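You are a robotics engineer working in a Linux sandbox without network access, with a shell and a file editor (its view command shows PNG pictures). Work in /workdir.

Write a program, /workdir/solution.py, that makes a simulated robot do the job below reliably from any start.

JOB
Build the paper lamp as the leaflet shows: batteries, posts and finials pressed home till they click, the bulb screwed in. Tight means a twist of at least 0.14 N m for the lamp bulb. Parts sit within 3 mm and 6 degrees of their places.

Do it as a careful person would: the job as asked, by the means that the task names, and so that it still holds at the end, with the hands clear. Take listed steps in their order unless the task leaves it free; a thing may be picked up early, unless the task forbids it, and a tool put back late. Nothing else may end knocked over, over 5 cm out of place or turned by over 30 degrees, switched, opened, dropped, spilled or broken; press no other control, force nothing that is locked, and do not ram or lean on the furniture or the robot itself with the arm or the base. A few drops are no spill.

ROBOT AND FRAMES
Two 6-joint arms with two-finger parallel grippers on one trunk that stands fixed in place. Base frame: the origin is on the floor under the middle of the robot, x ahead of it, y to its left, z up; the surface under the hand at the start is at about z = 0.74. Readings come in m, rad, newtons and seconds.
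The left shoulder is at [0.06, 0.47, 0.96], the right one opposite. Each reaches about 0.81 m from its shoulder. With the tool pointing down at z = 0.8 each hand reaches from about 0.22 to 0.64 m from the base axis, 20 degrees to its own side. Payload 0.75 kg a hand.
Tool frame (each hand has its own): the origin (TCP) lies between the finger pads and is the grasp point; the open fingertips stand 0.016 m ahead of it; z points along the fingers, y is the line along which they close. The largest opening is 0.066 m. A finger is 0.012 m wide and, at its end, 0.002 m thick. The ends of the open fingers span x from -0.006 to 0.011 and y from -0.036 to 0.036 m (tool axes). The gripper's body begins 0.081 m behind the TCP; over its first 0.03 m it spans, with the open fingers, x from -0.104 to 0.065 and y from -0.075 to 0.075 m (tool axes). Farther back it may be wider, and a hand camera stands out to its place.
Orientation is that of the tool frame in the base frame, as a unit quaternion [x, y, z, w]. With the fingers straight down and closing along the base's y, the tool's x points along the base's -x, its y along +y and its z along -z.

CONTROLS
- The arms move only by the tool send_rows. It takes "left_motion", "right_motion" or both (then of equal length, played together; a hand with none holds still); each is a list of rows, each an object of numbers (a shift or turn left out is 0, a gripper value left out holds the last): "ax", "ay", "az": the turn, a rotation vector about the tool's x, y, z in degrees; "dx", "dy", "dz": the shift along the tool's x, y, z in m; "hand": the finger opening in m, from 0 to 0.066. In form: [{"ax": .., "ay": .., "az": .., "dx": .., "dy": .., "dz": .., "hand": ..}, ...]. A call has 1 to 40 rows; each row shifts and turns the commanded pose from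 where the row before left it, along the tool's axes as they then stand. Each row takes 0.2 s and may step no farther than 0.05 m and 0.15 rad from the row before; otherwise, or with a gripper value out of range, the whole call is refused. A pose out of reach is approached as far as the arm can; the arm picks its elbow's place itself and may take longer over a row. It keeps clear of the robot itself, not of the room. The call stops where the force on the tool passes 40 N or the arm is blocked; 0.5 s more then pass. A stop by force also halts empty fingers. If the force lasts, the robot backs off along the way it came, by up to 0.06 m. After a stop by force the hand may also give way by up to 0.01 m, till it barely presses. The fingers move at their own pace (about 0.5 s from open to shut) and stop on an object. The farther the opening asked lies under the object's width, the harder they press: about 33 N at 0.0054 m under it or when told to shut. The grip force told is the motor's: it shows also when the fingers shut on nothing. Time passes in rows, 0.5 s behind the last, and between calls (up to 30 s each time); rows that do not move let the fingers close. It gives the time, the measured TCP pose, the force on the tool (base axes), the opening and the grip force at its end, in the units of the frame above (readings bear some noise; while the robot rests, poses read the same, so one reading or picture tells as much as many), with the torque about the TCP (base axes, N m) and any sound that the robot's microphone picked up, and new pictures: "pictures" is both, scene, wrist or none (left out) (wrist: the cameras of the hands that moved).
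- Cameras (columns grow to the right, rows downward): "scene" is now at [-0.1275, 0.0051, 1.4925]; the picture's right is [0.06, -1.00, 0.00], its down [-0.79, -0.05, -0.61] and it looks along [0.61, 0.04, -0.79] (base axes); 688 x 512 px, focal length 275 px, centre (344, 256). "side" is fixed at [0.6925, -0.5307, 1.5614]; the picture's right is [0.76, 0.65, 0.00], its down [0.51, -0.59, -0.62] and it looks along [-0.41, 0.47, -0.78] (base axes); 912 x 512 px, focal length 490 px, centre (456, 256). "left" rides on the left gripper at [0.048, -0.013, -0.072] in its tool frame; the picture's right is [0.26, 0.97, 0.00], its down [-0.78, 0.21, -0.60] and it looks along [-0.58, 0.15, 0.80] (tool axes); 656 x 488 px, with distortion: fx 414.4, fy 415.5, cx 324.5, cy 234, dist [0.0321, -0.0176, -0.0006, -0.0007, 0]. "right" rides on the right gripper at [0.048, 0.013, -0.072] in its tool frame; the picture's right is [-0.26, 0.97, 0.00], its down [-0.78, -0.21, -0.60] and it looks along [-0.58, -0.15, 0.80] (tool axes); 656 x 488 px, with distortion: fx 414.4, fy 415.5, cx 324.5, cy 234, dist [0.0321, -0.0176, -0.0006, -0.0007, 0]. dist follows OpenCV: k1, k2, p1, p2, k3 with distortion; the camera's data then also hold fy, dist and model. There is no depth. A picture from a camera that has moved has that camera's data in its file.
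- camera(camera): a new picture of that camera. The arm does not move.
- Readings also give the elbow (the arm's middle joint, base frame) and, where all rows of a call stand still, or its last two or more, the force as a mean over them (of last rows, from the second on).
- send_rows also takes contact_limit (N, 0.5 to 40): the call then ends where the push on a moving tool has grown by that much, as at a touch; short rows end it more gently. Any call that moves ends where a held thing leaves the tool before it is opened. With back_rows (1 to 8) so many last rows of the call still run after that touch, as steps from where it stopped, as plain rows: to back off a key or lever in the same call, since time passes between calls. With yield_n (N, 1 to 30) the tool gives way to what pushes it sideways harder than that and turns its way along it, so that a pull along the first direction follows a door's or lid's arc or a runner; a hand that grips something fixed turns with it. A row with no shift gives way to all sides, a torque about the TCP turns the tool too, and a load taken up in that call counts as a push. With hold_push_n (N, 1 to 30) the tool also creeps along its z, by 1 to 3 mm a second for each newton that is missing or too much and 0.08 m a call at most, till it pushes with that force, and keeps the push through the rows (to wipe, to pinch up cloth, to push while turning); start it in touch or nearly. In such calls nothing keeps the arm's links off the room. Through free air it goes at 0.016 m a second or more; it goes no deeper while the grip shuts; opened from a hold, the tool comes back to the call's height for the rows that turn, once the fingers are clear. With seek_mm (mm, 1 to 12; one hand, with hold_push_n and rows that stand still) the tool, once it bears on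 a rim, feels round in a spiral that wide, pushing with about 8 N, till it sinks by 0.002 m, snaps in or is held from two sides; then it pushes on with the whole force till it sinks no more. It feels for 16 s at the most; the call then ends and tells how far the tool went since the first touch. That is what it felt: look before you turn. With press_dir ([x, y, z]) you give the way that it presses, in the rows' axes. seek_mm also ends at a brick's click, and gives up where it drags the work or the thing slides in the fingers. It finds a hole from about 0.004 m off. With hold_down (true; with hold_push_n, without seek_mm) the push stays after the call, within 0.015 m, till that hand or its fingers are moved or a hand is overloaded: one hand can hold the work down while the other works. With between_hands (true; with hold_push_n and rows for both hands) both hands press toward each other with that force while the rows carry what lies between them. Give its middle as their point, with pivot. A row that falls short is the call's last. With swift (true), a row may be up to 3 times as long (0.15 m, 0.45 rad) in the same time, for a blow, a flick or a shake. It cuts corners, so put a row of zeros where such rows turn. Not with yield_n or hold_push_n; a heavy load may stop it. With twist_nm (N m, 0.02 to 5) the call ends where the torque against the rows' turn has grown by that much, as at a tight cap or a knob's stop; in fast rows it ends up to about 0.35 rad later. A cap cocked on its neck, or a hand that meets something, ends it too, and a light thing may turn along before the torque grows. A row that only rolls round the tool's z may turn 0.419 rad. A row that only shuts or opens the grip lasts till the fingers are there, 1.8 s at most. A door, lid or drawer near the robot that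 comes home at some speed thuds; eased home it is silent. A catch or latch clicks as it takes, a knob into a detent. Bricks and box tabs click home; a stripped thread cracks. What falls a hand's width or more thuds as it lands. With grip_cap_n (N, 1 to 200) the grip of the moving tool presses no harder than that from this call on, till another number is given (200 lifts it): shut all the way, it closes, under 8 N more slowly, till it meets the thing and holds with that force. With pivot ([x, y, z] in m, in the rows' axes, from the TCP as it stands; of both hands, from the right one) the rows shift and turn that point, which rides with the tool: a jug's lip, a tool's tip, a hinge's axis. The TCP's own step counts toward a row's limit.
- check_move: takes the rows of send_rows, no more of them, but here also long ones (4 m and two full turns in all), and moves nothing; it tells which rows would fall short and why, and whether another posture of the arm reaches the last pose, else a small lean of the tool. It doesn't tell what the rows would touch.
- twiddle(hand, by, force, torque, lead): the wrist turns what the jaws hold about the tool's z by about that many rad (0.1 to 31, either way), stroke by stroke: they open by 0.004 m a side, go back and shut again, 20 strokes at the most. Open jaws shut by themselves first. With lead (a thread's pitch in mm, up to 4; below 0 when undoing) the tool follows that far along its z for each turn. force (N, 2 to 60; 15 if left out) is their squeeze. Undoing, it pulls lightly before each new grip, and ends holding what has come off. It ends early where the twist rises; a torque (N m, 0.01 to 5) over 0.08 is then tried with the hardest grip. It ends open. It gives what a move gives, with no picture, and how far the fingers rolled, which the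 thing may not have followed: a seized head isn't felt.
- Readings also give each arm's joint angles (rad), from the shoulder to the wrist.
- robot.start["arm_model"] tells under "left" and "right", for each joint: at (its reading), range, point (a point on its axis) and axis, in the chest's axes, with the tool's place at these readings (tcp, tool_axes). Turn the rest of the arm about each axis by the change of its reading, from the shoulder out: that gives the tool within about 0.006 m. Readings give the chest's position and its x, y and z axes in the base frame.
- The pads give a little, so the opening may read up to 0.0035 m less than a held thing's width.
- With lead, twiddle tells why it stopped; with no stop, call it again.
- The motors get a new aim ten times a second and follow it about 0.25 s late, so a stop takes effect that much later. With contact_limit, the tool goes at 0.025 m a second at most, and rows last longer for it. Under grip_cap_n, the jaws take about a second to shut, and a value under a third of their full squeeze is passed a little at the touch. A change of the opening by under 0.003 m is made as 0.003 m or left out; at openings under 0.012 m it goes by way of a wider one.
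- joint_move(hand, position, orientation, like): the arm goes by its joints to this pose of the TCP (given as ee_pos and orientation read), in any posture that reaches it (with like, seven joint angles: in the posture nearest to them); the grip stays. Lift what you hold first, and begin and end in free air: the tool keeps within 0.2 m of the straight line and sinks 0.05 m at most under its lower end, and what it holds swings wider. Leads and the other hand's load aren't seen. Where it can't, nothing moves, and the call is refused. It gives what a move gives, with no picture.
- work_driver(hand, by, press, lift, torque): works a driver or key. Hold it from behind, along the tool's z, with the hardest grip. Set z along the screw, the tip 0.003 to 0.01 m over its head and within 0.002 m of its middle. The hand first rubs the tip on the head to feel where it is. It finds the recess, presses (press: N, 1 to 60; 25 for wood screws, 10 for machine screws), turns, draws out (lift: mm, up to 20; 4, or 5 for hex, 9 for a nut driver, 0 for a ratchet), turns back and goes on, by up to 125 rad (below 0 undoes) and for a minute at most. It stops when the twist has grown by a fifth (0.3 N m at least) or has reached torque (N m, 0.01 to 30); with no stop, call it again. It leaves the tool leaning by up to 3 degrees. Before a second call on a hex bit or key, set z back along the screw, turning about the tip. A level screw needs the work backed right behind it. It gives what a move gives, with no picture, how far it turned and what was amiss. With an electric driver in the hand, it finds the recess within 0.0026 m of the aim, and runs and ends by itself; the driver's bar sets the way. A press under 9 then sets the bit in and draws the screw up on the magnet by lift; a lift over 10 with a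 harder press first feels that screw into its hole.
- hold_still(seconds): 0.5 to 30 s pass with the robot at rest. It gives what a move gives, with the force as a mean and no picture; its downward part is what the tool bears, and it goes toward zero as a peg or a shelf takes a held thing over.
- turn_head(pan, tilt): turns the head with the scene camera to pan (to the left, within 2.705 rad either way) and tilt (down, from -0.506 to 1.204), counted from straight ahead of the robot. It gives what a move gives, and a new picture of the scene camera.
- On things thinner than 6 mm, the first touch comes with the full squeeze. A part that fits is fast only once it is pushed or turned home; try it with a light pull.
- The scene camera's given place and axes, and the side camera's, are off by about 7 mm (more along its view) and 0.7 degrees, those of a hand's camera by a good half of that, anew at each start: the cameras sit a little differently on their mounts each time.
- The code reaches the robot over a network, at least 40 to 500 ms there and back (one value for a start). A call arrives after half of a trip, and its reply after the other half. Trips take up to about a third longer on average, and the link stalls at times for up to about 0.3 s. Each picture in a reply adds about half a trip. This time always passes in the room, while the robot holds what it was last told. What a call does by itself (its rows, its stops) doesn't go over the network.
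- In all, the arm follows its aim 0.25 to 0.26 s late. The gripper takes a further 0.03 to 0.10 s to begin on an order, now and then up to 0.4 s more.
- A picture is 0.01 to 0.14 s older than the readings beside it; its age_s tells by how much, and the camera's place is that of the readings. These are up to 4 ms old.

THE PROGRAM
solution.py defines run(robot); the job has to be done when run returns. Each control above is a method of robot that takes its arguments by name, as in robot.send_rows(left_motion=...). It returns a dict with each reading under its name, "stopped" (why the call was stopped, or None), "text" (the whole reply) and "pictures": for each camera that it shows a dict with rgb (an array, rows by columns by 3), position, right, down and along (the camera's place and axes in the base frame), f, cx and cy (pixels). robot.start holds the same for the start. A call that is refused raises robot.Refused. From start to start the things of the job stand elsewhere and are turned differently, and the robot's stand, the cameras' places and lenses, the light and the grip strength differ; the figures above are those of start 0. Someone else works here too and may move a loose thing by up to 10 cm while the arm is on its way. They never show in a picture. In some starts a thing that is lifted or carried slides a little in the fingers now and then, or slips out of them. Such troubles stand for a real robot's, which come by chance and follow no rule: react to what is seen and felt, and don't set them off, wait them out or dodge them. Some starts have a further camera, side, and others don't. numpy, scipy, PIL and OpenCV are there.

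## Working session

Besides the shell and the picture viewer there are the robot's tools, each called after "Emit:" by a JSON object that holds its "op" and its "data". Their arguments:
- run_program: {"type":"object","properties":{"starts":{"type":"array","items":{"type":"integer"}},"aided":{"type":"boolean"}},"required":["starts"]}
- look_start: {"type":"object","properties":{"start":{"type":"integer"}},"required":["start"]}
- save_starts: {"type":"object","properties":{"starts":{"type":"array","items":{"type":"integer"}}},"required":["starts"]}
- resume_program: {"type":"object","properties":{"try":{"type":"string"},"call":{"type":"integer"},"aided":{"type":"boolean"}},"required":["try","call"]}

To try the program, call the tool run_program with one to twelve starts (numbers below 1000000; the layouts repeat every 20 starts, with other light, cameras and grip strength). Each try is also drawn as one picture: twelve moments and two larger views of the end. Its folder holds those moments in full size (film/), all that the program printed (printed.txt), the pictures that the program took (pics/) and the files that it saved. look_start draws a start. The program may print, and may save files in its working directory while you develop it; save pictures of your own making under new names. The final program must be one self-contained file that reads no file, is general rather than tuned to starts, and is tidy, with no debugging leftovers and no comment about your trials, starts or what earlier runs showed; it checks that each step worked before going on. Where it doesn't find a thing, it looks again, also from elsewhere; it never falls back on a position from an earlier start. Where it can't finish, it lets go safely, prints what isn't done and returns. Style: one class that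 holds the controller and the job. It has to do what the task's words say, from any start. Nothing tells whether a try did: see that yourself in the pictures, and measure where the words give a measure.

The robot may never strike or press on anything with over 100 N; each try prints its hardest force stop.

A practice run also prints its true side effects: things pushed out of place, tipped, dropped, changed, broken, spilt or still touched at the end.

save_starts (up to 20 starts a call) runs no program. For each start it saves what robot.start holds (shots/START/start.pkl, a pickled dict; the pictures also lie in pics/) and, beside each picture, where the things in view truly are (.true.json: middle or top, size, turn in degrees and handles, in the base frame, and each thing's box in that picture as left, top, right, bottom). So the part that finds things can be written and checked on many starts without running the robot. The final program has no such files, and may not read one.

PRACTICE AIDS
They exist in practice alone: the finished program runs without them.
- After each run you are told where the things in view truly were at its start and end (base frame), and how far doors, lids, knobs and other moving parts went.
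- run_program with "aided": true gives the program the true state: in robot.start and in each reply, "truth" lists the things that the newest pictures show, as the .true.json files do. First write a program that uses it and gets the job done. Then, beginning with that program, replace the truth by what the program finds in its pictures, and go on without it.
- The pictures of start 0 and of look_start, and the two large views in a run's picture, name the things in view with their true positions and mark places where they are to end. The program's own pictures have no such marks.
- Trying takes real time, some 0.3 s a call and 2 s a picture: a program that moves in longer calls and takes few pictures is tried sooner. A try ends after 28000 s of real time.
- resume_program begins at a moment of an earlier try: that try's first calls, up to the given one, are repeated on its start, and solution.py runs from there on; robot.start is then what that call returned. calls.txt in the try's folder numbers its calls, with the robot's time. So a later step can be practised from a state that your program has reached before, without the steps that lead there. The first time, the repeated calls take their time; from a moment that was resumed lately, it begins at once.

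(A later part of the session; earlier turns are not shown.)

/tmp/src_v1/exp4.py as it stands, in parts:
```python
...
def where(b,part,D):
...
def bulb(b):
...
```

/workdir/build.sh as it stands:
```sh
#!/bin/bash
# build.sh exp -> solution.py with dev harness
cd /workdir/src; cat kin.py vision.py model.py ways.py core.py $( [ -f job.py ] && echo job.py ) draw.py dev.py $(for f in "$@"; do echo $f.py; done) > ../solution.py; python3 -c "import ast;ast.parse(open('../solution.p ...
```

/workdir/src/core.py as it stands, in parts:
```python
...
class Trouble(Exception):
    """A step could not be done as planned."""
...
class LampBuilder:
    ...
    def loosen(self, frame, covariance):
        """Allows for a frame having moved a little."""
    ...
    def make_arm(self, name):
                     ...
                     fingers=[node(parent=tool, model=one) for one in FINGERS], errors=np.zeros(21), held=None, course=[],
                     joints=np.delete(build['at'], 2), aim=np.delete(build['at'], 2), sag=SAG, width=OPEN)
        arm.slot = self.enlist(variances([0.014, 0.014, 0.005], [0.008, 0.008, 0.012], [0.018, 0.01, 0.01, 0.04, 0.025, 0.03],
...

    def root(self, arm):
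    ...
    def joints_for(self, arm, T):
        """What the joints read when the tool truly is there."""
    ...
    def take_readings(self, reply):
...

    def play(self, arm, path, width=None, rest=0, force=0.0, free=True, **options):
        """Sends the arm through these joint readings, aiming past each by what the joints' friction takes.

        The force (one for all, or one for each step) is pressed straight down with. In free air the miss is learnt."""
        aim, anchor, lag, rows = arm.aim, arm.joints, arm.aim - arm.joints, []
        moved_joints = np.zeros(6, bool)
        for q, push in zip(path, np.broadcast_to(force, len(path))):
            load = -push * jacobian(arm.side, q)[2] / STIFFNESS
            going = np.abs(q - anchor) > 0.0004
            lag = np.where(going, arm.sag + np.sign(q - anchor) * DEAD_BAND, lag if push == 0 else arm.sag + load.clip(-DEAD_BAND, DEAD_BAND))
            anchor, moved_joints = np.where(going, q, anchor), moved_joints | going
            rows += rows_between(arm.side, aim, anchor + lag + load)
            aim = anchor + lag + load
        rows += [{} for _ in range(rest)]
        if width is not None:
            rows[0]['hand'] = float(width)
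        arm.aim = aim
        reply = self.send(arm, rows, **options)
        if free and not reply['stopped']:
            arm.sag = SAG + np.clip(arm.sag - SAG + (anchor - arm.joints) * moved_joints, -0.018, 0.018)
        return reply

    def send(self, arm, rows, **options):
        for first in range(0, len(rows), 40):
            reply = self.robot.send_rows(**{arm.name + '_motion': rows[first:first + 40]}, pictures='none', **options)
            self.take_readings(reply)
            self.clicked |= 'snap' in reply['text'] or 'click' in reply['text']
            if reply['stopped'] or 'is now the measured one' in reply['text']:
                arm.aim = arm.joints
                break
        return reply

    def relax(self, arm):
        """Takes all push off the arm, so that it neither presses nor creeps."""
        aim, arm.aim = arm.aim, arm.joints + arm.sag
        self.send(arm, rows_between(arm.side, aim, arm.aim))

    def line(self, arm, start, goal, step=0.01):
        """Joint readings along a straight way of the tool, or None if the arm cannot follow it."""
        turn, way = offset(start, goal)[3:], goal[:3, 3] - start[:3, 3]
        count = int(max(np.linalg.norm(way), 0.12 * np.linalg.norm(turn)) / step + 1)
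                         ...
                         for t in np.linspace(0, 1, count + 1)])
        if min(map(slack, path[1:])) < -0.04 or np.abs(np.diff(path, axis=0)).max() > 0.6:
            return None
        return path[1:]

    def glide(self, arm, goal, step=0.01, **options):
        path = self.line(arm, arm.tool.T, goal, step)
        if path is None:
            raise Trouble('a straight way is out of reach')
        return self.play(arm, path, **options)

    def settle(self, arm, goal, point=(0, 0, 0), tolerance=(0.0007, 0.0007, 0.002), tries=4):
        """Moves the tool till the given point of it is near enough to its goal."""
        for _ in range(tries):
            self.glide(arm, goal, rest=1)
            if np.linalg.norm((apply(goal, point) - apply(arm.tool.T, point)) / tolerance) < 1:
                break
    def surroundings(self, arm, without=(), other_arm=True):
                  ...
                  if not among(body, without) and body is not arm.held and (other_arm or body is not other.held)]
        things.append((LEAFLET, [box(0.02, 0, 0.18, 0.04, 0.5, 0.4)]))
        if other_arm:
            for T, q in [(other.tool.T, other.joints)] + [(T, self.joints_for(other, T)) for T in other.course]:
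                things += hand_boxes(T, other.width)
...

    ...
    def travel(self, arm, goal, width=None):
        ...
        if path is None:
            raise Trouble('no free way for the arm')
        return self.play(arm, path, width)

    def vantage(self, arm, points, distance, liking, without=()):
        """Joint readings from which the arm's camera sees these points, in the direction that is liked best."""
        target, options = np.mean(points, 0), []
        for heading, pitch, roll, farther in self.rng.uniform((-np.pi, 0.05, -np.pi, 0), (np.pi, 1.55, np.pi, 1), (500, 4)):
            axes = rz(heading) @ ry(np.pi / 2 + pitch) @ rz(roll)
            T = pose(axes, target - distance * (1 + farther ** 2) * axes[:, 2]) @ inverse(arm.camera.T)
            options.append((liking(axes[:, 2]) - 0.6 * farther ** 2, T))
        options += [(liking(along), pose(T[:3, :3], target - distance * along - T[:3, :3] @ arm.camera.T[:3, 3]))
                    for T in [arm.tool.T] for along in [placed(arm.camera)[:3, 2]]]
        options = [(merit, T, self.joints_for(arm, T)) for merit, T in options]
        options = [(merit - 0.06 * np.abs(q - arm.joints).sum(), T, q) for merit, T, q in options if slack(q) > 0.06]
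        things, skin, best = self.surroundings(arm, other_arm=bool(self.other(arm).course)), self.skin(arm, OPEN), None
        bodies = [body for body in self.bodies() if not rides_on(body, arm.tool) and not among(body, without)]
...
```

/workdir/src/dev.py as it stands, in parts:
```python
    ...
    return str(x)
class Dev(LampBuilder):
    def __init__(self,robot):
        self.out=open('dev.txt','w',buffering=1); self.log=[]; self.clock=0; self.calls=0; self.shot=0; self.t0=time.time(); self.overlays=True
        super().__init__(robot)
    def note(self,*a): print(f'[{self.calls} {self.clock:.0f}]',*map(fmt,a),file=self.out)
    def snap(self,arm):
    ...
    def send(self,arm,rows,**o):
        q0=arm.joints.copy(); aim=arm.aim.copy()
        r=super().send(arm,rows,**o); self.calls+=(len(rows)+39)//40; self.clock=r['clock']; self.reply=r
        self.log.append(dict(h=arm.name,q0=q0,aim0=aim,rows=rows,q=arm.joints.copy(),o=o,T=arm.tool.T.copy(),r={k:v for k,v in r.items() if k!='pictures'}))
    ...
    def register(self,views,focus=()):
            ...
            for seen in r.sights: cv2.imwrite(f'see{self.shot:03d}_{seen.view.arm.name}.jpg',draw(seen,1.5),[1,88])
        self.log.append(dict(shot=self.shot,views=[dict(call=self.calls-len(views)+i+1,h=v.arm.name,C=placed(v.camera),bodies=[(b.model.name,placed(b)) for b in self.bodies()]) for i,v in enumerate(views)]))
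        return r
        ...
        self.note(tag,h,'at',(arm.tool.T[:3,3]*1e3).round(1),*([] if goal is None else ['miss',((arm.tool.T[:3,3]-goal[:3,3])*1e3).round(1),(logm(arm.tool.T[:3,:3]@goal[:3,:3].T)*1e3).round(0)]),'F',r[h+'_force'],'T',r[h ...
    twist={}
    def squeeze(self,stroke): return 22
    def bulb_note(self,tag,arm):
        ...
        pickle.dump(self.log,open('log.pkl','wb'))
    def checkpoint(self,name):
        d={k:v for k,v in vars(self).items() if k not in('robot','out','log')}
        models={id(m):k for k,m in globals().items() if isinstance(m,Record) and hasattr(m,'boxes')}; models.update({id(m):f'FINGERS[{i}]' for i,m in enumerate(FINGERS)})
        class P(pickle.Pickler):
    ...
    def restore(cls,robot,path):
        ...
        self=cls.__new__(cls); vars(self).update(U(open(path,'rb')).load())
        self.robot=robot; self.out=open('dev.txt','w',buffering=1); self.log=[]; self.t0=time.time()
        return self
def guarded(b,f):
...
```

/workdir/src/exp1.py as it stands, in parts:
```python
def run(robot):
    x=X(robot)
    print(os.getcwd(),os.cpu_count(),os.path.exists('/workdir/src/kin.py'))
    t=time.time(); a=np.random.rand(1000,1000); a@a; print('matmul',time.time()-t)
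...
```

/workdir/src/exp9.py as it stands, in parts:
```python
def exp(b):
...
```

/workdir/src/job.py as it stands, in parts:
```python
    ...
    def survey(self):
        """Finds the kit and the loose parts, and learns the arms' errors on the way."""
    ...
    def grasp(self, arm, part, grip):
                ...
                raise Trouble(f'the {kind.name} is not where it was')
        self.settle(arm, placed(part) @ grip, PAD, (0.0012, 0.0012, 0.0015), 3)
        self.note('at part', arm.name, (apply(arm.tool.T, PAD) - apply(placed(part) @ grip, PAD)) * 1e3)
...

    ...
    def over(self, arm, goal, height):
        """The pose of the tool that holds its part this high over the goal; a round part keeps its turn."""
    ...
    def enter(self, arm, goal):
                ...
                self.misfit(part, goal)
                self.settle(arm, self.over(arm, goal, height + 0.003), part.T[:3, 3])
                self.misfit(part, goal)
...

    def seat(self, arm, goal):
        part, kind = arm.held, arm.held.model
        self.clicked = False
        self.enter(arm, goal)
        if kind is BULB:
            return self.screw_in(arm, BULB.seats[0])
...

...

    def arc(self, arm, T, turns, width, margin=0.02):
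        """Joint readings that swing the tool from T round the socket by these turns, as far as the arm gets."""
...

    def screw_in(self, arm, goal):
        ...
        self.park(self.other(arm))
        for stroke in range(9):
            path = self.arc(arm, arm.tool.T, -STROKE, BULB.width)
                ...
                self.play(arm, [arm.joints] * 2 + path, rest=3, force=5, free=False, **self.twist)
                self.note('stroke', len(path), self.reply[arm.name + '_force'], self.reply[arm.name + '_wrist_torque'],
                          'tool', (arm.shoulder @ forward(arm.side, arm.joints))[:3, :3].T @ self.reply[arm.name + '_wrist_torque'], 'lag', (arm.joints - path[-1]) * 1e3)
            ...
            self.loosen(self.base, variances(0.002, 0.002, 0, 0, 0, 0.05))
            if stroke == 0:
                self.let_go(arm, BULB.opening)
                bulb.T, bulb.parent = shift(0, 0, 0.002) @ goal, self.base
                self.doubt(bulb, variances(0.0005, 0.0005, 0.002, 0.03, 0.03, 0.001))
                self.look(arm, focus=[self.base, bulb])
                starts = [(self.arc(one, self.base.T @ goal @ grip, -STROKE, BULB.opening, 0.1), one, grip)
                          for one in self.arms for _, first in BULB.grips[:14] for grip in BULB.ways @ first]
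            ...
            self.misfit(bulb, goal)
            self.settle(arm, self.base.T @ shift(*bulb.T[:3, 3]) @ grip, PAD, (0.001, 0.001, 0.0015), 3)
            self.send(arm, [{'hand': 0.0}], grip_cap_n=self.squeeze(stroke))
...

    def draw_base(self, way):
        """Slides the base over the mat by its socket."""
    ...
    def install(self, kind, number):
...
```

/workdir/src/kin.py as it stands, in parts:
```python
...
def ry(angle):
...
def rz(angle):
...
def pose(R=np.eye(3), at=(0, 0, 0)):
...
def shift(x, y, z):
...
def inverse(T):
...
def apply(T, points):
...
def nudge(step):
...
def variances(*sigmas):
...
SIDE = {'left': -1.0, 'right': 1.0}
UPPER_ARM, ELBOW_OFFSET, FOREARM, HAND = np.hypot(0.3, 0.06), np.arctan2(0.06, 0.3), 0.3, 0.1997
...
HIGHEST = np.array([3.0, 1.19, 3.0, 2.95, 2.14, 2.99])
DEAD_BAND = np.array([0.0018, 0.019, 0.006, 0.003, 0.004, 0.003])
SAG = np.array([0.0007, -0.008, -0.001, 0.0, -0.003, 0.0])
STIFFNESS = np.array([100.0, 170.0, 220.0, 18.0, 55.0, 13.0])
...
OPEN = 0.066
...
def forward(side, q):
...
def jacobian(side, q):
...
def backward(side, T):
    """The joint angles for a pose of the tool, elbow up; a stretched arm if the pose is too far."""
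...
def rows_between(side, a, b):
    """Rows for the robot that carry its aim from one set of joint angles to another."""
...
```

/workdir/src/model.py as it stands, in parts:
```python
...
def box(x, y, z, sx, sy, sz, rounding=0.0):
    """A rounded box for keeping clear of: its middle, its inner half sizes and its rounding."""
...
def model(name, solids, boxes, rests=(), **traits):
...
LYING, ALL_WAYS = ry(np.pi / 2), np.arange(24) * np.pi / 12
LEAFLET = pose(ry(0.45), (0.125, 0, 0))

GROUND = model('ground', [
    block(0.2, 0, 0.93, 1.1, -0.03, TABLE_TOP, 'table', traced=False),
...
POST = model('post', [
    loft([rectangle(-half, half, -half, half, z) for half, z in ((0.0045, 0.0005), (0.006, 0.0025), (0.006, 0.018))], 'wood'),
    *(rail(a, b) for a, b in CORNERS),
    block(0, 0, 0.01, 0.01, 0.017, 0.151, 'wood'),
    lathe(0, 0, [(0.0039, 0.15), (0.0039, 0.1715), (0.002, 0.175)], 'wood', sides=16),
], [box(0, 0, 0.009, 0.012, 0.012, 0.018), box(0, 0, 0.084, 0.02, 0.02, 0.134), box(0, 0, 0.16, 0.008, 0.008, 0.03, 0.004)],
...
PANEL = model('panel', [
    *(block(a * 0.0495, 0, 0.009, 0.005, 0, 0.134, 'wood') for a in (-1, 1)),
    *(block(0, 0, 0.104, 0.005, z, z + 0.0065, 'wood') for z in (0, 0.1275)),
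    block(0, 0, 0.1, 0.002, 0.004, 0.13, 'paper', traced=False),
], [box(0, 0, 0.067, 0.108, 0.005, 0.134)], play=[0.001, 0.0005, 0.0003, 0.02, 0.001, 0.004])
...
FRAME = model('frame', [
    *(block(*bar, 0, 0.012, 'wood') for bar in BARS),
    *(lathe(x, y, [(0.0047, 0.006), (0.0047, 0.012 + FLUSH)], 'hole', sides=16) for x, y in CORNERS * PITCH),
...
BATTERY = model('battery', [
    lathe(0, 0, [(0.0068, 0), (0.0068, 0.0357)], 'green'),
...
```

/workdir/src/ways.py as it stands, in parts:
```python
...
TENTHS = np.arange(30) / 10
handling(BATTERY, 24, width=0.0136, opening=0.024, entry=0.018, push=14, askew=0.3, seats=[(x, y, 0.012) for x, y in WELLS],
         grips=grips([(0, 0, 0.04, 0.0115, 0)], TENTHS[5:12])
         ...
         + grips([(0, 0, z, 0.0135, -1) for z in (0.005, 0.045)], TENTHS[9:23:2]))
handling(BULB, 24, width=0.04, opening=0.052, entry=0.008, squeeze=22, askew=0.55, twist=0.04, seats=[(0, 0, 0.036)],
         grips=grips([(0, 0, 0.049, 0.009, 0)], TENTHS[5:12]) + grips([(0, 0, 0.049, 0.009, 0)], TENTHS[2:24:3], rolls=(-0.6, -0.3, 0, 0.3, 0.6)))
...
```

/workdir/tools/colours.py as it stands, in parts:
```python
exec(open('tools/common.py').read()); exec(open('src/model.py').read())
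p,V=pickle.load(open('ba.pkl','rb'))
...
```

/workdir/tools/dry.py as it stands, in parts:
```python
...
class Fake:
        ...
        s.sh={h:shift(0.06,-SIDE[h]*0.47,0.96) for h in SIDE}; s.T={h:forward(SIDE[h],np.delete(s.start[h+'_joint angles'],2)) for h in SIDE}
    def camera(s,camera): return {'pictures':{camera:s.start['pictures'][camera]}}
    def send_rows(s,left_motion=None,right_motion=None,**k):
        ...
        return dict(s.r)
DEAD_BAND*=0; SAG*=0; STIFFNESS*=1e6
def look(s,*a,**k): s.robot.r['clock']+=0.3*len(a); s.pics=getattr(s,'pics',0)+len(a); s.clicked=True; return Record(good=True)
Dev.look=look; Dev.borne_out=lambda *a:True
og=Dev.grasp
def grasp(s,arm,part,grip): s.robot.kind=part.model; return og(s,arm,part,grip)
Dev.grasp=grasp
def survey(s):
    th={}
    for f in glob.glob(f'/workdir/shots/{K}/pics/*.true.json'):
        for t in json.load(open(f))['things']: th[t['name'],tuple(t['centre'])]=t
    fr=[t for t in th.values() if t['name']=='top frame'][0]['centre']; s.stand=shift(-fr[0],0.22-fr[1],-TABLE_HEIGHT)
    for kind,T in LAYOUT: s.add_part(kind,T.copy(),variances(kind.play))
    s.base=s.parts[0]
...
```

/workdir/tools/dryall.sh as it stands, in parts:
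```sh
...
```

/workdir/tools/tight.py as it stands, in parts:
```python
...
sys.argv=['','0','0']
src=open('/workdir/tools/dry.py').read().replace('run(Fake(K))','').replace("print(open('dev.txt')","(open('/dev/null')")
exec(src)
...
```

```bash
cd /workdir && cat > tools/lagfit2.py <<'E'
import sys,pickle,glob
exec(open('/workdir/tools/base.py').read())
from scipy.optimize import least_squares
for run in sys.argv[1:]:
    L=[e for e in pickle.load(open(f'/workdir/runs/{run}/log.pkl','rb')) if 'rows' in e]
    for h in ('left','right'):
        s=SIDE[h]; E=[]
        for e in L:
            if e['h']!=h: continue
            if 'out of reach' in e['r']['text'] or np.abs(e['aim0']-e['q']).max()>0.1: break
            if len(e['rows'])<4 or np.abs(e['q']-e['q0']).max()<0.08: continue
            # direction of the last motion of each joint
            T=forward(s,e['aim0']); qs=[e['aim0']]
            for r in e['rows'][::-1]:
                d=np.array([r.get(k,0) for k in('dx','dy','dz','ax','ay','az')],float); d[3:]=np.radians(d[3:]); T=T@inverse(nudge(d)); qs.append(backward(s,T))
            d=np.zeros(6)
            for q in qs[1:]:
                d=np.where((d==0)&(np.abs(q-qs[0])>2.5*DEAD_BAND+0.005),np.sign(qs[0]-q),d)
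            E.append((e['aim0'],e['q'],d))
        if len(E)<8: continue
        def res(x,useW=1):
            W=nudge(x[:6]*useW); out=[]
            for aim,q,d in E:
                lag=backward(s,W@forward(s,aim))-q
                out.append((lag-x[6:12]-x[12:18]*d)*np.abs(d))
            return np.array(out)
        sc=np.array([1,0.4,0.7,0.6,0.6,0.5])
        for useW in (0,1):
            x=least_squares(lambda x:np.r_[(res(x,useW)*sc).ravel(),x*0.01],np.zeros(18),loss='soft_l1',f_scale=0.003).x
            print(run,h,len(E),'rms',(np.sqrt((res(x,useW)**2).mean(0))*1e3).round(1),'W',(x[:6]*1e3).round(1),'sag',(x[6:12]*1e3).round(1),'db',(x[12:]*1e3).round(1))
E
python3 tools/lagfit2.py 011_start7 011_start1 011_start5 011_start2
```

```text
011_start7 left 15 rms [4.2 9.  5.7 8.3 3.4 8.8] W [0. 0. 0. 0. 0. 0.] sag [ 2.4 -3.5 -4.2 -3.5 -0.4  5.3] db [ 2.  16.8  9.2  5.1  4.2  4.1]
011_start7 left 15 rms [3.  7.3 5.5 2.6 4.1 3.9] W [  0.8  -0.6  -2.1 -16.8 -13.9   0.3] sag [  0.3 -17.4  -3.9   1.1  -2.3  -0.3] db [ 3.2 16.6  7.6  3.4  3.8  4.1]
011_start7 right 15 rms [ 5.5 12.2  4.4  8.8  3.   6.3] W [0. 0. 0. 0. 0. 0.] sag [ 0.2 -3.8 -0.3  9.6 -1.4 -2.6] db [ 2.  10.8  7.5  3.8  4.6  4.2]
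011_start7 right 15 rms [ 3.6 11.8  3.8  4.8  2.2  4.3] W [  1.9   0.2  -0.    8.5 -16.6   0.5] sag [ -0.5 -16.   -6.1   2.8  -0.1  -0.7] db [ 3.2 10.5  7.9  3.1  4.1  3.6]
011_start1 left 15 rms [7.4 9.8 4.3 6.  3.3 6.9] W [0. 0. 0. 0. 0. 0.] sag [ 4.2  3.9 -5.1 -7.2 -1.7  5.3] db [3.4 7.9 7.4 3.5 6.5 4.9]
011_start1 left 15 rms [2.3 8.4 2.6 3.6 2.4 4. ] W [  1.2  -0.6  -0.9 -17.8  -7.4  -0.7] sag [-0.7 -8.8 -9.2  2.8 -0.4 -1.7] db [ 3.3  8.7 10.1  3.   4.6  4.3]
011_start1 right 36 rms [2.8 8.7 6.7 8.8 5.4 4.6] W [0. 0. 0. 0. 0. 0.] sag [-1.1 -4.6 -0.6 11.9 -0.2 -3.3] db [ 2.6 19.3  8.2  2.5  6.4  2.3]
011_start1 right 36 rms [1.7 9.2 5.6 7.  4.7 4. ] W [ -0.4   1.1  -0.9  11.4 -18.3  -1. ] sag [  1.  -22.8  -2.7   7.7  -0.1   0.6] db [ 3.2 19.2  9.   3.7  6.7  3.1]
011_start5 left 11 rms [5.2 9.9 8.2 4.4 6.  5. ] W [0. 0. 0. 0. 0. 0.] sag [ 2.9 -0.8 -5.2 -4.2 -1.2  4.8] db [1.9 9.7 4.4 3.3 2.7 5.3]
011_start5 left 11 rms [3.5 7.1 5.6 3.7 4.4 5. ] W [  0.7   0.7  -2.6 -13.7 -10.1  -0.8] sag [ -0.8 -14.7   2.6   0.1  -6.4  -2.7] db [ 3.8 10.8  6.   5.   4.7  6.1]
011_start5 right 14 rms [ 4.   9.9 17.5  4.8  8.5  4.8] W [0. 0. 0. 0. 0. 0.] sag [-0.8 -7.5  1.8  3.  -5.7  0.1] db [ 3.8 14.3  5.1  1.6  3.7  6.9]
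011_start5 right 14 rms [3.6 8.7 4.7 4.1 3.8 3.9] W [  2.1   1.2  -2.2   6.9 -11.1   0.9] sag [-0.9 -8.6 -6.2 -1.7 -5.3  0.6] db [ 3.1 16.8  8.   3.8  3.1  5.5]
011_start2 left 10 rms [4.  6.5 3.7 5.8 4.1 4.3] W [0. 0. 0. 0. 0. 0.] sag [ 0.7 -0.5 -4.4 -4.2 -0.5  2.1] db [ 2.9 16.1  9.8  1.9  4.9  6.3]
011_start2 left 10 rms [1.9 5.5 2.9 2.2 3.3 3.3] W [  0.6   0.6  -0.7 -13.4 -11.2  -0.8] sag [ -0.8 -16.5  -2.2  -5.   -0.7   0.9] db [ 4.5 16.1  9.1  5.7  4.8  4.2]
011_start2 right 14 rms [ 3.8 10.   6.2  6.8  5.1  6. ] W [0. 0. 0. 0. 0. 0.] sag [ 1.8 -3.5 -3.  -2.7 -1.6  3.1] db [ 0.3 14.7  9.1  3.7  5.8  2.6]
011_start2 right 14 rms [1.5 9.4 5.6 3.2 4.4 2.4] W [  0.4   0.7  -1.3  18.7 -14.    0.2] sag [ -0.2 -20.8  -3.3   1.6  -1.2   0.1] db [ 1.1 14.1  9.8  4.2  3.8  3.1]
```

```bash
cd /workdir && python3 - <<'E'
s=open('src/core.py').read()
s=s.replace("""        self.clicked = False
        self.take_readings(robot.start)""","""        self.clicked = False
        self.berth = 0.018
        self.take_readings(robot.start)""")
s=s.replace("aim=np.delete(build['at'], 2), sag=SAG, width=OPEN)","aim=np.delete(build['at'], 2), anchored=False, width=OPEN,\n                     lags=LAGS.copy())")
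a=s.index("    def play(self"); b=s.index("    def line(self")
s=s[:a]+'''    def play(self, arm, path, width=None, rest=0, force=0.0, free=True, **options):
        """Sends the arm through these joint readings, aiming past each by what the joints' friction takes.

        The force (one for all, or one for each step) is pressed straight down with. In free air the miss is learnt."""
        aim, anchor, lag, rows = arm.aim, arm.joints, arm.aim - arm.joints, []
        arm.lags = LAGS + (arm.lags - LAGS) * np.exp(-np.abs(path[-1] - anchor).max())
        way = np.zeros(6)
        for q, push in zip(path, np.broadcast_to(force, len(path))):
            load = -push * jacobian(arm.side, q)[2] / STIFFNESS
            going = np.abs(q - anchor) > 0.0004
            way, anchor = np.where(going, np.sign(q - anchor), way), np.where(going, q, anchor)
            if push:
                lag = np.clip(arm.lags.mean(0) + load, *arm.lags)
            lag = np.where(going, np.where(way > 0, *arm.lags[::-1]), lag)
            rows += rows_between(arm.side, aim, anchor + lag + load)
            aim = anchor + lag + load
        rows += [{} for _ in range(rest)]
        if width is not None:
            rows[0]['hand'] = float(width)
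        arm.aim = aim
        reply = self.send(arm, rows, **options)
        if free and not reply['stopped']:
            arm.lags += (anchor - arm.joints) * [way < 0, way > 0]
            arm.lags = np.clip(arm.lags, LAGS - DEAD_BAND - 0.004, LAGS + DEAD_BAND + 0.004)
        return reply

    def send(self, arm, rows, **options):
        for first in range(0, len(rows), 40):
            reply = self.robot.send_rows(**{arm.name + '_motion': rows[first:first + 40]}, pictures='none', **options)
            self.take_readings(reply)
            self.clicked |= 'snap' in reply['text'] or 'click' in reply['text']
            short = 'out of reach' in reply['text']
            if short or reply['stopped'] or 'is now the measured one' in reply['text']:
                arm.aim, arm.anchored = arm.joints, False
                self.berth += 0.005 * ("robot's body" in reply['text'])
                if short:
                    raise Trouble('the arm fell short')
                break
        return reply

    def anchor(self, arm):
        """Sets the robot's aim outright, so that the rows, which only tell steps, go on from a known pose."""
        T = arm.shoulder @ forward(arm.side, arm.aim)
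        self.take_readings(self.robot.joint_move(
            hand=arm.name, position=T[:3, 3].tolist(), orientation=Rotation.from_matrix(T[:3, :3]).as_quat().tolist(),
            like=np.insert(arm.aim, 2, 0).tolist()))
        arm.anchored = True

    def relax(self, arm):
        """Takes all push off the arm, so that it neither presses nor creeps."""
        aim, arm.aim = arm.aim, arm.joints + arm.lags.mean(0)
        self.send(arm, rows_between(arm.side, aim, arm.aim))

'''+s[b:]
s=s.replace('''    def glide(self, arm, goal, step=0.01, **options):
        path = self.line(arm, arm.tool.T, goal, step)
        if path is None:
            raise Trouble('a straight way is out of reach')
        return self.play(arm, path, **options)

    def settle(self, arm, goal, point=(0, 0, 0), tolerance=(0.0007, 0.0007, 0.002), tries=4):
        """Moves the tool till the given point of it is near enough to its goal."""
        for _ in range(tries):
            self.glide(arm, goal, rest=1)
''','''    def glide(self, arm, *goals, step=0.01, **options):
        return self.play(arm, np.vstack([self.line(arm, *leg, step) for leg in zip((arm.tool.T, *goals), goals)]), **options)

    def settle(self, arm, goal, point, tolerance, run_up=0.0):
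        """Moves the tool till the given point of it is near enough to its goal.

        After a run-up from above, the joints' play is taken up for going on down."""
        for _ in range(4):
            self.glide(arm, *[shift(0, 0, run_up) @ goal] * (run_up > 0), goal, rest=1)
''')
s=s.replace('''"""Joint readings along a straight way of the tool, or None if the arm cannot follow it."""''','''"""Joint readings along a straight way of the tool."""''')
s=s.replace('''np.abs(np.diff(path, axis=0)).max() > 0.6:
            return None''','''np.abs(np.diff(path, axis=0)).max() > 0.6:
            raise Trouble('a straight way is out of reach')''')
s=s.replace('''        things.append((LEAFLET, [box(0.02, 0, 0.18, 0.04, 0.5, 0.4)]))
''','''        things.append((LEAFLET, [box(0.02, 0, 0.18, 0.04, 0.5, 0.4)]))
        things.append((self.root(arm) @ inverse(arm.shoulder) @ shift(self.berth, 0, self.berth), [PLATFORM]))
''')
s=s.replace('''            raise Trouble('no free way for the arm')
        return self.play(arm, path, width)
''','''            raise Trouble('no free way for the arm')
        self.play(arm, path, width)
        if not arm.anchored:
            self.anchor(arm)
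''')
open('src/core.py','w').write(s)
s=open('src/model.py').read()
s=s.replace("LEAFLET = pose(ry(0.45), (0.125, 0, 0))\n","LEAFLET = pose(ry(0.45), (0.125, 0, 0))\nPLATFORM = box(-0.132, 0, 0.616, 0.6, 1.4, 0.4, 0.02)\n")
open('src/model.py','w').write(s)
s=open('src/kin.py').read()
s=s.replace("DEAD_BAND = np.array([0.0018, 0.019, 0.006, 0.003, 0.004, 0.003])\nSAG = np.array([0.0007, -0.008, -0.001, 0.0, -0.003, 0.0])","DEAD_BAND = np.array([0.003, 0.019, 0.008, 0.0035, 0.0045, 0.004])\nLAGS = np.array([0.0, -0.016, -0.004, 0.0, -0.002, 0.0]) + np.outer((-1, 1), DEAD_BAND)")
open('src/kin.py','w').write(s)
s=open('src/job.py').read()
s=s.replace("PAD, (0.0012, 0.0012, 0.0015), 3)","PAD, (0.0012, 0.0012, 0.0015))").replace("PAD, (0.001, 0.001, 0.0015), 3)","PAD, (0.001, 0.001, 0.0015))")
s=s.replace("self.settle(arm, self.over(arm, goal, height + 0.003), part.T[:3, 3])","self.settle(arm, self.over(arm, goal, height + 0.003), part.T[:3, 3], (0.0006, 0.0006, 0.002), 0.004)")
s=s.replace("for stroke in range(9):","for stroke in range(self.strokes):")
s=s.replace("""            if stroke == 0:
                self.let_go""","""            if stroke:
                bulb.T = shift(0, 0, -0.0007) @ bulb.T
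                self.loosen(bulb, variances(0, 0, 0.0007, 0.003, 0.003, 0))
            if stroke == 0:
                self.let_go""")
s=s.replace("bulb.T, bulb.parent = shift(0, 0, 0.002) @ goal, self.base","bulb.T, bulb.parent = shift(0, 0, 0.008) @ goal, self.base")
s=s.replace("BULB.opening, 0.1), one","BULB.opening, 0.15), one").replace("margin=0.02):","margin=0.1):")
s=s.replace("self.note('stroke', len(path),","self.note('stroke', self.squeeze(stroke - 1), len(path),")
open('src/job.py','w').write(s)
s=open('src/ways.py').read()
s=s.replace("entry=0.018, push=14, askew=0.3, seats=[(x, y, 0.012)","entry=0.02, push=14, askew=0.3, seats=[(x, y, 0.01)")
s=s.replace("entry=0.008, squeeze=22, askew=0.55, twist=0.04, seats=[(0, 0, 0.036)]","entry=0.015, squeeze=22, askew=0.55, twist=0.04, seats=[(0, 0, 0.03)]")
open('src/ways.py','w').write(s)
s=open('src/dev.py').read()
s=s.replace("    twist={}\n","    twist={}; strokes=2\n    def anchor(self,arm):\n        q=arm.joints.copy(); super().anchor(arm); self.calls+=1; self.note('anchor',arm.name,((arm.joints-q)*1e3).round(1),((arm.aim-arm.joints)*1e3).round(1))\n")
s=s.replace("""        r=super().send(arm,rows,**o); self.calls""","""        try: r=super().send(arm,rows,**o)
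        except Trouble as e: self.calls+=1; self.note('SHORT',arm.name,self.robot.last['text'].split('\\n')[-2:],arm.joints); raise
        self.calls""")
s=s.replace("class Dev(LampBuilder):","""class Spy:
    def __init__(s,r): s.r=r; s.n=0
    def __getattr__(s,k):
        f=getattr(s.r,k)
        if k in('start','Refused') or not callable(f): return f
        def g(**a): s.n+=1; s.last=f(**a); return s.last
        return g
class Dev(LampBuilder):""")
s=s.replace("        super().__init__(robot)\n","        super().__init__(Spy(robot))\n").replace("self.robot=robot; self.out","self.robot=Spy(robot); self.robot.n=self.calls; self.out")
s=s.replace("f'[{self.calls} {self.clock:.0f}]'","f'[{self.robot.n} {self.clock:.0f}]'").replace("    def checkpoint(self,name):\n","    def checkpoint(self,name):\n        self.calls=self.robot.n\n").replace("call=self.calls-len(views)","call=self.robot.n-len(views)")
open('src/dev.py','w').write(s)
s=open('tools/dry.py').read()
s=s.replace("DEAD_BAND*=0; SAG*=0;","DEAD_BAND*=0; LAGS*=0;").replace("    def camera(s,camera)","    def joint_move(s,**k): return dict(s.r)\n    def camera(s,camera)").replace("s.robot.r['clock']","s.robot.r.r['clock']").replace("s.robot.kind=","s.robot.r.kind=")
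s=s.replace("def survey(s):\n","""def survey(s):
    if 'STATE' in os.environ:
        o=Dev.restore(s.robot.r,'/workdir/runs/'+os.environ['STATE']); keep={k:getattr(s,k) for k in('robot','out','berth')}; vars(s).update(vars(o)); vars(s).update(keep)
        for arm in s.arms: arm.lags=LAGS.copy(); arm.anchored=True; arm.aim=arm.joints; s.robot.r.T[arm.name]=forward(arm.side,arm.joints)
        return
""")
open('tools/dry.py','w').write(s)
E
grep -n "sag" src/core.py src/job.py; ./build.sh exp8; STATE=011_start7/state_post0.pkl python3 tools/dry.py 7 6000 | grep -v "^ " | cut -c1-150 | grep -vE "TRUTH|stroke|CHECK"
```

```text
Trouble: no finial is within reach

[0 132] TAKE battery [-0.1974 -0.0586  0.007 ] left z [ 0.8912  0.     -0.4536] at [-0.0004  0.      0.0402] flip False seat 3.268
[6 22] STEP seat left 1.976
[17 51] TAKE battery [-0.183   0.0245  0.0071] right z [ 0.9975  0.     -0.0707] at [-0.0025  0.      0.0052] flip False lay_down -0.1756
[23 73] STEP lay_down right -1.074
[30 92] TAKE battery [ 0.0034 -0.3535  0.007 ] right z [ 0.7174  0.     -0.6967] at [-0.0004  0.      0.0403] flip False seat 3.75
[35 103] STEP seat right 2.037
[47 134] TAKE bulb [-0.1174 -0.0882  0.0199] left z [ 0.8608 -0.2307 -0.4536] at [ 0.0017 -0.0005  0.0481] flip False seat 2.37
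[53 154] STEP seat left 2.081
[66 180] regrip left 24 [ 0.4631  0.1241 -0.8776]
[82 208] TAKE post [-0.155   0.3451  0.001 ] left z [-0.7174  0.     -0.6967] at [-0.0029  0.      0.0472] flip True seat 4.061
[87 222] STEP seat left 1.94
[98 246] TAKE post [-0.155  0.28   0.001] left z [-0.7174  0.     -0.6967] at [-0.0029  0.      0.0672] flip True seat 3.9
[104 262] STEP seat left 2.08
[115 288] TAKE post [-0.155   0.2151  0.001 ] left z [-0.     -0.7174 -0.6967] at [-0.     -0.0029  0.0472] flip True seat 4.212
[122 311] STEP seat left 2.106
[126 327] no observer
[133 339] TAKE panel [-0.16   -0.1508  0.    ] right z [ 0.8415  0.     -0.5403] at [0.    0.    0.127] flip False seat 3.704
[140 360] STEP seat right 1.563
[157 407] TAKE panel [-0.16   -0.2107 -0.0001] right z [ 0.932   0.     -0.3624] at [0.    0.    0.127] flip False seat 2.591
[164 431] STEP seat right 0.5936
[180 467] TAKE panel [-0.1604 -0.3305 -0.    ] right z [-0.5646  0.     -0.8253] at [0.    0.    0.127] flip True seat 4.249
[187 487] STEP seat right 2.127
[203 529] TAKE panel [-0.16   -0.2705  0.0001] right z [-0.5646  0.     -0.8253] at [0.    0.    0.127] flip True seat 4.247
[209 549] STEP seat right 2.129
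[225 588] TAKE frame [0.0005 0.2205 0.0121] left z [-0.     -0.7174 -0.6967] at [-0.0607 -0.0029  0.0032] flip True seat 4.22
[232 614] STEP seat left 2.103
[243 636] TAKE finial [-0.0228 -0.2706  0.0001] right z [ 0.      0.7174 -0.6967] at [0.     0.0007 0.0108] flip False seat 4.085
[249 656] STEP seat right 2.023
[260 680] TAKE finial [-0.1349 -0.1183 -0.    ] right z [ 0.2823 -0.489  -0.8253] at [ 0.0003 -0.0005  0.0107] flip True seat 4.069
[266 699] STEP seat right 2.124
[278 725] TAKE finial [-0.0666 -0.3761  0.0091] right z [ 0.9636  0.     -0.2675] at [0.001  0.     0.0112] flip False seat 4.046
[284 740] STEP seat right 2.112
[295 767] Traceback (most recent call last):
Trouble: no finial is within reach

[295 767] cpu 34.31 real 33.77 MB 93
```

```bash
cd /workdir && python3 - <<'E'
s=open('src/core.py').read()
a=s.index("        target, options = np.mean(points, 0), []"); b=s.index("        options = [(merit, T, self.joints_for(arm, T))")
s=s[:a]+'''        target, options = np.mean(points, 0), []
        wrist, shoulder = apply(inverse(arm.camera.T), (0, 0, -HAND)), self.root(arm)[:3, 3]
        for heading, pitch, roll, farther in self.rng.uniform((-np.pi, 0.05, -np.pi, 0), (np.pi, 1.55, np.pi, 1), (6000, 4)):
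            axes = rz(heading) @ ry(np.pi / 2 + pitch) @ rz(roll)
            eye = target - distance * (1 + farther ** 2) * axes[:, 2]
            if np.linalg.norm(eye + axes @ wrist - shoulder) < UPPER_ARM + FOREARM - 0.008:
                options.append((liking(axes[:, 2]) - 0.6 * farther ** 2, pose(axes, eye) @ inverse(arm.camera.T)))
            if len(options) == 700:
                break
'''+s[b:]
open('src/core.py','w').write(s)
E
cat > src/exp8.py <<'E'
START=int(os.getcwd().split('start')[-1])
def exp(b):
    b.survey(); b.checkpoint('survey')
    kinds=(BATTERY,BULB,POST,PANEL,FRAME,FINIAL,ROOF)
    if 'DRY' in globals():
        if len(sys.argv)>3: b.draw_base((float(sys.argv[3]),float(sys.argv[4])))
    elif START%20==5: kinds=(BULB,); b.strokes=15
    else: kinds=(POST,PANEL,FRAME,FINIAL,ROOF)
    if START==5: b.twist=dict(twist_nm=0.15)
    if START==25: Dev.squeeze=lambda s,k: 10 if k<10 else (14,18,22,28,200,200)[k-10]
    for kind in kinds:
        for k in range(len(kind.seats)):
            b.install(kind,k); b.checkpoint(kind.name+str(k))
def run(robot): guarded(Dev(robot),exp)
E
./build.sh exp8; tools/dryall.sh "7 2"; grep identify runs/011_start7/dev.txt | cut -c1-150
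```

```text
7: 18 takes 1 lay 0 pass 0 noobs |  | TAKE roof | [357 926] cpu 45.22 real 45.4 MB 93
2: 19 takes 2 lay 1 pass 0 noobs |  | TAKE roof | [376 974] cpu 66.66 real 66.69 MB 96
[11 13] identify roof [ 0.0326 -0.1689  0.0001] [-0.0074 -0.002   1.    ] 0.9272 0.8138 1
[11 13] identify bulb [-0.1351 -0.0777  0.0201] [ 0.7276  0.686  -0.0006] 0.8091 0.9905 0.7346
[11 13] identify battery [-0.1834  0.0242  0.0071] [-0.9163  0.4006 -0.0015] 0.9772 0.9406 0.9422
[11 13] identify battery [-0.1972 -0.0589  0.0071] [ 0.6487  0.761  -0.0007] 0.8971 0.9613 0.1485
[11 13] identify finial [-0.023  -0.2719 -0.0001] [0.0003 0.0013 1.    ] 0.9917 0.7317 1
[11 13] identify finial [ 0.0437 -0.1953  0.    ] [0. 0. 1.] 0 0.2148 0.007335
[11 13] identify finial [ 0.0856 -0.536   0.005 ] [-0.999   0.0439 -0.    ] 0.04814 0.73 0.4845
[13 18] identify bulb [-0.083   0.0029  0.02  ] [-0.336  -0.9418 -0.0079] 0.5522 0.7838 0.9731
[13 18] identify finial [-0.1352 -0.1187 -0.0002] [ 0.0013 -0.0002  1.    ] 0.6419 0.8755 0.9902
[13 18] identify finial [-0.0669 -0.3762  0.0091] [ 0.0508  0.9987 -0.0012] 0.6656 0.7817 1
[15 23] identify bulb [-0.1186 -0.0879  0.0202] [ 0.4002  0.9164 -0.0029] 0.9136 0.9514 0.8273
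[17 26] identify battery [-0.1974 -0.0589  0.007 ] [ 0.6611  0.7503 -0.0003] 0.8563 0.8839 1
```

Emit:
{"op": "run_program", "data": {"starts": [5,25,2,7,8], "aided": true}}

```text
start 5: the program ran to its end; ended at 525 s after 289 calls; force stops 0; side effects: none; picture: runs/013_start5/film.png
truly, at the start (base frame, m): paper panel middle [0.33, -0.148, 0.816], turned 0.0 degrees; paper panel middle [0.33, -0.208, 0.816], turned 0.0 degrees; paper panel middle [0.33, -0.268, 0.816], turned 0.0 degrees; paper panel middle [0.33, -0.328, 0.816], turned 0.0 degrees; top frame middle [0.49, 0.22, 0.767], turned -90.0 degrees; lamp roof middle [0.514, -0.232, 0.771], turned 25.0 degrees; lamp battery middle [0.312, 0.049, 0.756], turned 10.0 degrees; lamp battery middle [0.321, 0.111, 0.756], turned -48.0 degrees; lamp bulb middle [0.335, -0.06, 0.784], turned -90.0 degrees; corner post middle [0.335, 0.15, 0.837], turned -90.0 degrees; brass finial middle [0.497, -0.116, 0.759], turned -91.0 degrees; corner post middle [0.335, 0.215, 0.837], turned -90.0 degrees; brass finial middle [0.479, -0.378, 0.759], turned -119.0 degrees; corner post middle [0.335, 0.28, 0.837], turned -90.0 degrees; brass finial middle [0.49, -0.329, 0.759], turned -22.0 degrees; corner post middle [0.335, 0.345, 0.837], turned -90.0 degrees
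truly, at the end (base frame, m): paper panel middle [0.33, -0.147, 0.816], turned 0.0 degrees; paper panel middle [0.33, -0.207, 0.816], turned 0.0 degrees; paper panel middle [0.33, -0.267, 0.816], turned 0.0 degrees; paper panel middle [0.33, -0.327, 0.816], turned 0.0 degrees; top frame middle [0.49, 0.22, 0.767], turned -90.0 degrees; lamp roof middle [0.514, -0.232, 0.771], turned 25.0 degrees; lamp battery middle [0.313, 0.049, 0.756], turned 10.0 degrees; lamp battery middle [0.321, 0.111, 0.756], turned -48.0 degrees; lamp bulb middle [0.487, -0.002, 0.814], turned -60.0 degrees; corner post middle [0.335, 0.15, 0.837], turned -90.0 degrees; brass finial middle [0.497, -0.116, 0.759], turned -91.0 degrees; corner post middle [0.335, 0.215, 0.837], turned -90.0 degrees; brass finial middle [0.479, -0.378, 0.759], turned -119.0 degrees; corner post middle [0.335, 0.28, 0.837], turned -90.0 degrees; brass finial middle [0.49, -0.329, 0.759], turned -22.0 degrees; corner post middle [0.335, 0.345, 0.837], turned -90.0 degrees

start 25: the program ran to its end; ended at 443 s after 286 calls; force stops 0; side effects: none; picture: runs/013_start25/film.png
truly, at the start (base frame, m): paper panel middle [0.33, -0.148, 0.816], turned 0.0 degrees; paper panel middle [0.33, -0.208, 0.816], turned 0.0 degrees; paper panel middle [0.33, -0.268, 0.816], turned 0.0 degrees; paper panel middle [0.33, -0.328, 0.816], turned 0.0 degrees; top frame middle [0.49, 0.22, 0.767], turned -90.0 degrees; lamp roof middle [0.514, -0.232, 0.771], turned 25.0 degrees; lamp battery middle [0.312, 0.049, 0.756], turned 10.0 degrees; lamp battery middle [0.321, 0.111, 0.756], turned -48.0 degrees; lamp bulb middle [0.335, -0.06, 0.784], turned -90.0 degrees; corner post middle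 [0.335, 0.15, 0.837], turned -90.0 degrees; brass finial middle [0.497, -0.116, 0.759], turned -91.0 degrees; corner post middle [0.335, 0.215, 0.837], turned -90.0 degrees; brass finial middle [0.479, -0.378, 0.759], turned -119.0 degrees; corner post middle [0.335, 0.28, 0.837], turned -90.0 degrees; brass finial middle [0.49, -0.329, 0.759], turned -22.0 degrees; corner post middle [0.335, 0.345, 0.837], turned -90.0 degrees
truly, at the end (base frame, m): paper panel middle [0.33, -0.147, 0.816], turned 0.0 degrees; paper panel middle [0.33, -0.207, 0.816], turned 0.0 degrees; paper panel middle [0.33, -0.267, 0.816], turned 0.0 degrees; paper panel middle [0.33, -0.327, 0.816], turned 0.0 degrees; top frame middle [0.49, 0.22, 0.767], turned -90.0 degrees; lamp roof middle [0.514, -0.232, 0.771], turned 25.0 degrees; lamp battery middle [0.312, 0.049, 0.756], turned 10.0 degrees; lamp battery middle [0.321, 0.111, 0.756], turned -48.0 degrees; lamp bulb middle [0.484, -0.003, 0.814], turned -56.0 degrees; corner post middle [0.335, 0.15, 0.837], turned -90.0 degrees; brass finial middle [0.497, -0.116, 0.759], turned -91.0 degrees; corner post middle [0.335, 0.215, 0.837], turned -90.0 degrees; brass finial middle [0.479, -0.378, 0.759], turned -119.0 degrees; corner post middle [0.335, 0.28, 0.837], turned -90.0 degrees; brass finial middle [0.49, -0.329, 0.759], turned -22.0 degrees; corner post middle [0.335, 0.345, 0.837], turned -90.0 degrees

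start 2: the program ran to its end; ended at 1187 s after 768 calls; force stops 0; side effects: none; picture: runs/013_start2/film.png
truly, at the start (base frame, m): paper panel middle [0.33, -0.148, 0.816], turned 0.0 degrees; paper panel middle [0.33, -0.208, 0.816], turned 0.0 degrees; paper panel middle [0.33, -0.268, 0.816], turned 0.0 degrees; paper panel middle [0.33, -0.328, 0.816], turned 0.0 degrees; top frame middle [0.49, 0.22, 0.767], turned -90.0 degrees; lamp roof middle [0.455, -0.208, 0.771], turned -89.0 degrees; lamp battery middle [0.362, 0.112, 0.756], turned 50.0 degrees; lamp battery middle [0.291, 0.038, 0.756], turned -90.0 degrees; lamp bulb middle [0.367, -0.064, 0.765], turned 96.0 degrees; corner post middle [0.335, 0.15, 0.837], turned -90.0 degrees; brass finial middle [0.423, -0.335, 0.759], turned -94.0 degrees; corner post middle [0.335, 0.215, 0.837], turned -90.0 degrees; brass finial middle [0.541, -0.151, 0.759], turned 51.0 degrees; corner post middle [0.335, 0.28, 0.837], turned -90.0 degrees; brass finial middle [0.531, -0.275, 0.759], turned -89.0 degrees; corner post middle [0.335, 0.345, 0.837], turned -90.0 degrees
truly, at the end (base frame, m): paper panel middle [0.55, 0.0, 0.846], turned 90.0 degrees; paper panel middle [0.49, -0.059, 0.846], turned 0.0 degrees; paper panel middle [0.429, 0.0, 0.846], turned 90.0 degrees; paper panel middle [0.49, 0.059, 0.846], turned 0.0 degrees; top frame middle [0.49, -0.001, 0.92], turned -90.0 degrees; lamp roof middle [0.49, -0.001, 0.941], turned 1.0 degrees; lamp battery middle [0.362, 0.112, 0.756], turned 50.0 degrees; lamp battery middle [0.291, 0.038, 0.756], turned -90.0 degrees; lamp bulb middle [0.366, -0.065, 0.765], turned 105.0 degrees; corner post middle [0.486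, -0.13, 0.759], turned -82.0 degrees; brass finial middle [0.43, 0.06, 0.937], turned -110.0 degrees; corner post middle [0.43, 0.06, 0.85], turned -90.0 degrees; brass finial middle [0.429, -0.06, 0.937], turned 80.0 degrees; corner post middle [0.429, -0.06, 0.85], turned 0.0 degrees; brass finial middle [0.55, 0.06, 0.937], turned -104.0 degrees; corner post middle [0.55, 0.06, 0.85], turned 90.0 degrees

start 7: the program ran to its end; ended at 284 s after 178 calls; force stops 0; side effects: none; picture: runs/013_start7/film.png
truly, at the start (base frame, m): paper panel middle [0.28, -0.148, 0.816], turned 0.0 degrees; paper panel middle [0.28, -0.208, 0.816], turned 0.0 degrees; paper panel middle [0.28, -0.268, 0.816], turned 0.0 degrees; paper panel middle [0.28, -0.328, 0.816], turned 0.0 degrees; top frame middle [0.44, 0.22, 0.767], turned -90.0 degrees; lamp roof middle [0.473, -0.168, 0.771], turned -171.0 degrees; lamp battery middle [0.259, -0.04, 0.756], turned -41.0 degrees; lamp battery middle [0.234, 0.034, 0.756], turned 67.0 degrees; lamp bulb middle [0.337, -0.056, 0.765], turned -14.0 degrees; corner post middle [0.285, 0.15, 0.837], turned -90.0 degrees; brass finial middle [0.417, -0.27, 0.759], turned 103.0 degrees; corner post middle [0.285, 0.215, 0.837], turned -90.0 degrees; brass finial middle [0.374, -0.361, 0.759], turned 158.0 degrees; corner post middle [0.285, 0.28, 0.837], turned -90.0 degrees; brass finial middle [0.305, -0.118, 0.759], turned 164.0 degrees; corner post middle [0.285, 0.345, 0.837], turned -90.0 degrees
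truly, at the end (base frame, m): paper panel middle [0.28, -0.147, 0.816], turned 0.0 degrees; paper panel middle [0.28, -0.207, 0.816], turned 0.0 degrees; paper panel middle [0.28, -0.267, 0.816], turned 0.0 degrees; paper panel middle [0.28, -0.327, 0.816], turned 0.0 degrees; top frame middle [0.44, 0.22, 0.767], turned -90.0 degrees; lamp roof middle [0.473, -0.168, 0.771], turned -171.0 degrees; lamp battery middle [0.259, -0.04, 0.756], turned -41.0 degrees; lamp battery middle [0.234, 0.034, 0.756], turned 67.0 degrees; lamp bulb middle [0.337, -0.056, 0.765], turned -13.0 degrees; corner post middle [0.499, -0.059, 0.85], turned 180.0 degrees; brass finial middle [0.417, -0.27, 0.759], turned 103.0 degrees; corner post middle [0.285, 0.215, 0.837], turned -90.0 degrees; brass finial middle [0.374, -0.361, 0.759], turned 158.0 degrees; corner post middle [0.379, -0.06, 0.85], turned 0.0 degrees; brass finial middle [0.305, -0.118, 0.759], turned 164.0 degrees; corner post middle [0.499, 0.061, 0.85], turned 92.0 degrees
line 1099, in play
    reply = self.send(arm, rows, **options)
  File "solution.py", line 1739, in send
    try: r=super().send(arm,rows,**o)
           ~~~~~~~~~~~~^^^^^^^^^^^^^^
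  File "solution.py", line 1115, in send
    raise Trouble('the arm fell short')
<run_path>.Trouble: the arm fell short

start 8: the program ran to its end; ended at 89 s after 56 calls; force stops 1, the hardest at 40 N; side effects: hanji post0 is still touched; picture: runs/013_start8/film.png
truly, at the start (base frame, m): paper panel middle [0.33, -0.148, 0.816], turned 0.0 degrees; paper panel middle [0.33, -0.208, 0.816], turned 0.0 degrees; paper panel middle [0.33, -0.268, 0.816], turned 0.0 degrees; paper panel middle [0.33, -0.328, 0.816], turned 0.0 degrees; top frame middle [0.49, 0.22, 0.767], turned -90.0 degrees; lamp roof middle [0.5, -0.19, 0.771], turned -90.0 degrees; lamp battery middle [0.307, -0.007, 0.756], turned 5.0 degrees; lamp battery middle [0.466, -0.108, 0.756], turned 79.0 degrees; lamp bulb middle [0.358, -0.101, 0.765], turned -24.0 degrees; corner post middle [0.335, 0.15, 0.837], turned -90.0 degrees; brass finial middle [0.419, -0.29, 0.759], turned -3.0 degrees; corner post middle [0.335, 0.215, 0.837], turned -90.0 degrees; brass finial middle [0.574, -0.139, 0.759], turned -106.0 degrees; corner post middle [0.335, 0.28, 0.837], turned -90.0 degrees; brass finial middle [0.495, -0.316, 0.759], turned -69.0 degrees; corner post middle [0.335, 0.345, 0.837], turned -90.0 degrees
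truly, at the end (base frame, m): paper panel middle [0.329, -0.15, 0.816], turned 0.0 degrees; paper panel middle [0.329, -0.21, 0.816], turned 0.0 degrees; paper panel middle [0.329, -0.269, 0.816], turned 0.0 degrees; paper panel middle [0.33, -0.329, 0.816], turned 0.0 degrees; top frame middle [0.488, 0.218, 0.767], turned -90.0 degrees; lamp roof middle [0.499, -0.192, 0.771], turned -90.0 degrees; lamp battery middle [0.306, -0.009, 0.756], turned 5.0 degrees; lamp battery middle [0.465, -0.109, 0.756], turned 79.0 degrees; lamp bulb middle [0.357, -0.102, 0.765], turned -23.0 degrees; corner post middle [0.333, 0.138, 0.839], turned -90.0 degrees; brass finial middle [0.419, -0.292, 0.759], turned -3.0 degrees; corner post middle [0.333, 0.213, 0.837], turned -90.0 degrees; brass finial middle [0.573, -0.14, 0.759], turned -106.0 degrees; corner post middle [0.333, 0.278, 0.837], turned -90.0 degrees; brass finial middle [0.495, -0.318, 0.759], turned -69.0 degrees; corner post middle [0.332, 0.343, 0.837], turned -90.0 degrees
er + 0.022) @ self.base.T @ goal @ inverse(part.T)))
    ~~~~~~~~~~~^^^^^^^^^^^^^^^^^^^^^^^^^^^^^^^^^^^^^^^^^^^^^^^^^^^^^^^^^^^^^^^^^^^^^^^^^^^^^^^^^^^^^^^^^^^^^^^^^^^
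  File "solution.py", line 1249, in travel
    raise Trouble('no free way for the arm')
<run_path>.Trouble: no free way for the arm
```

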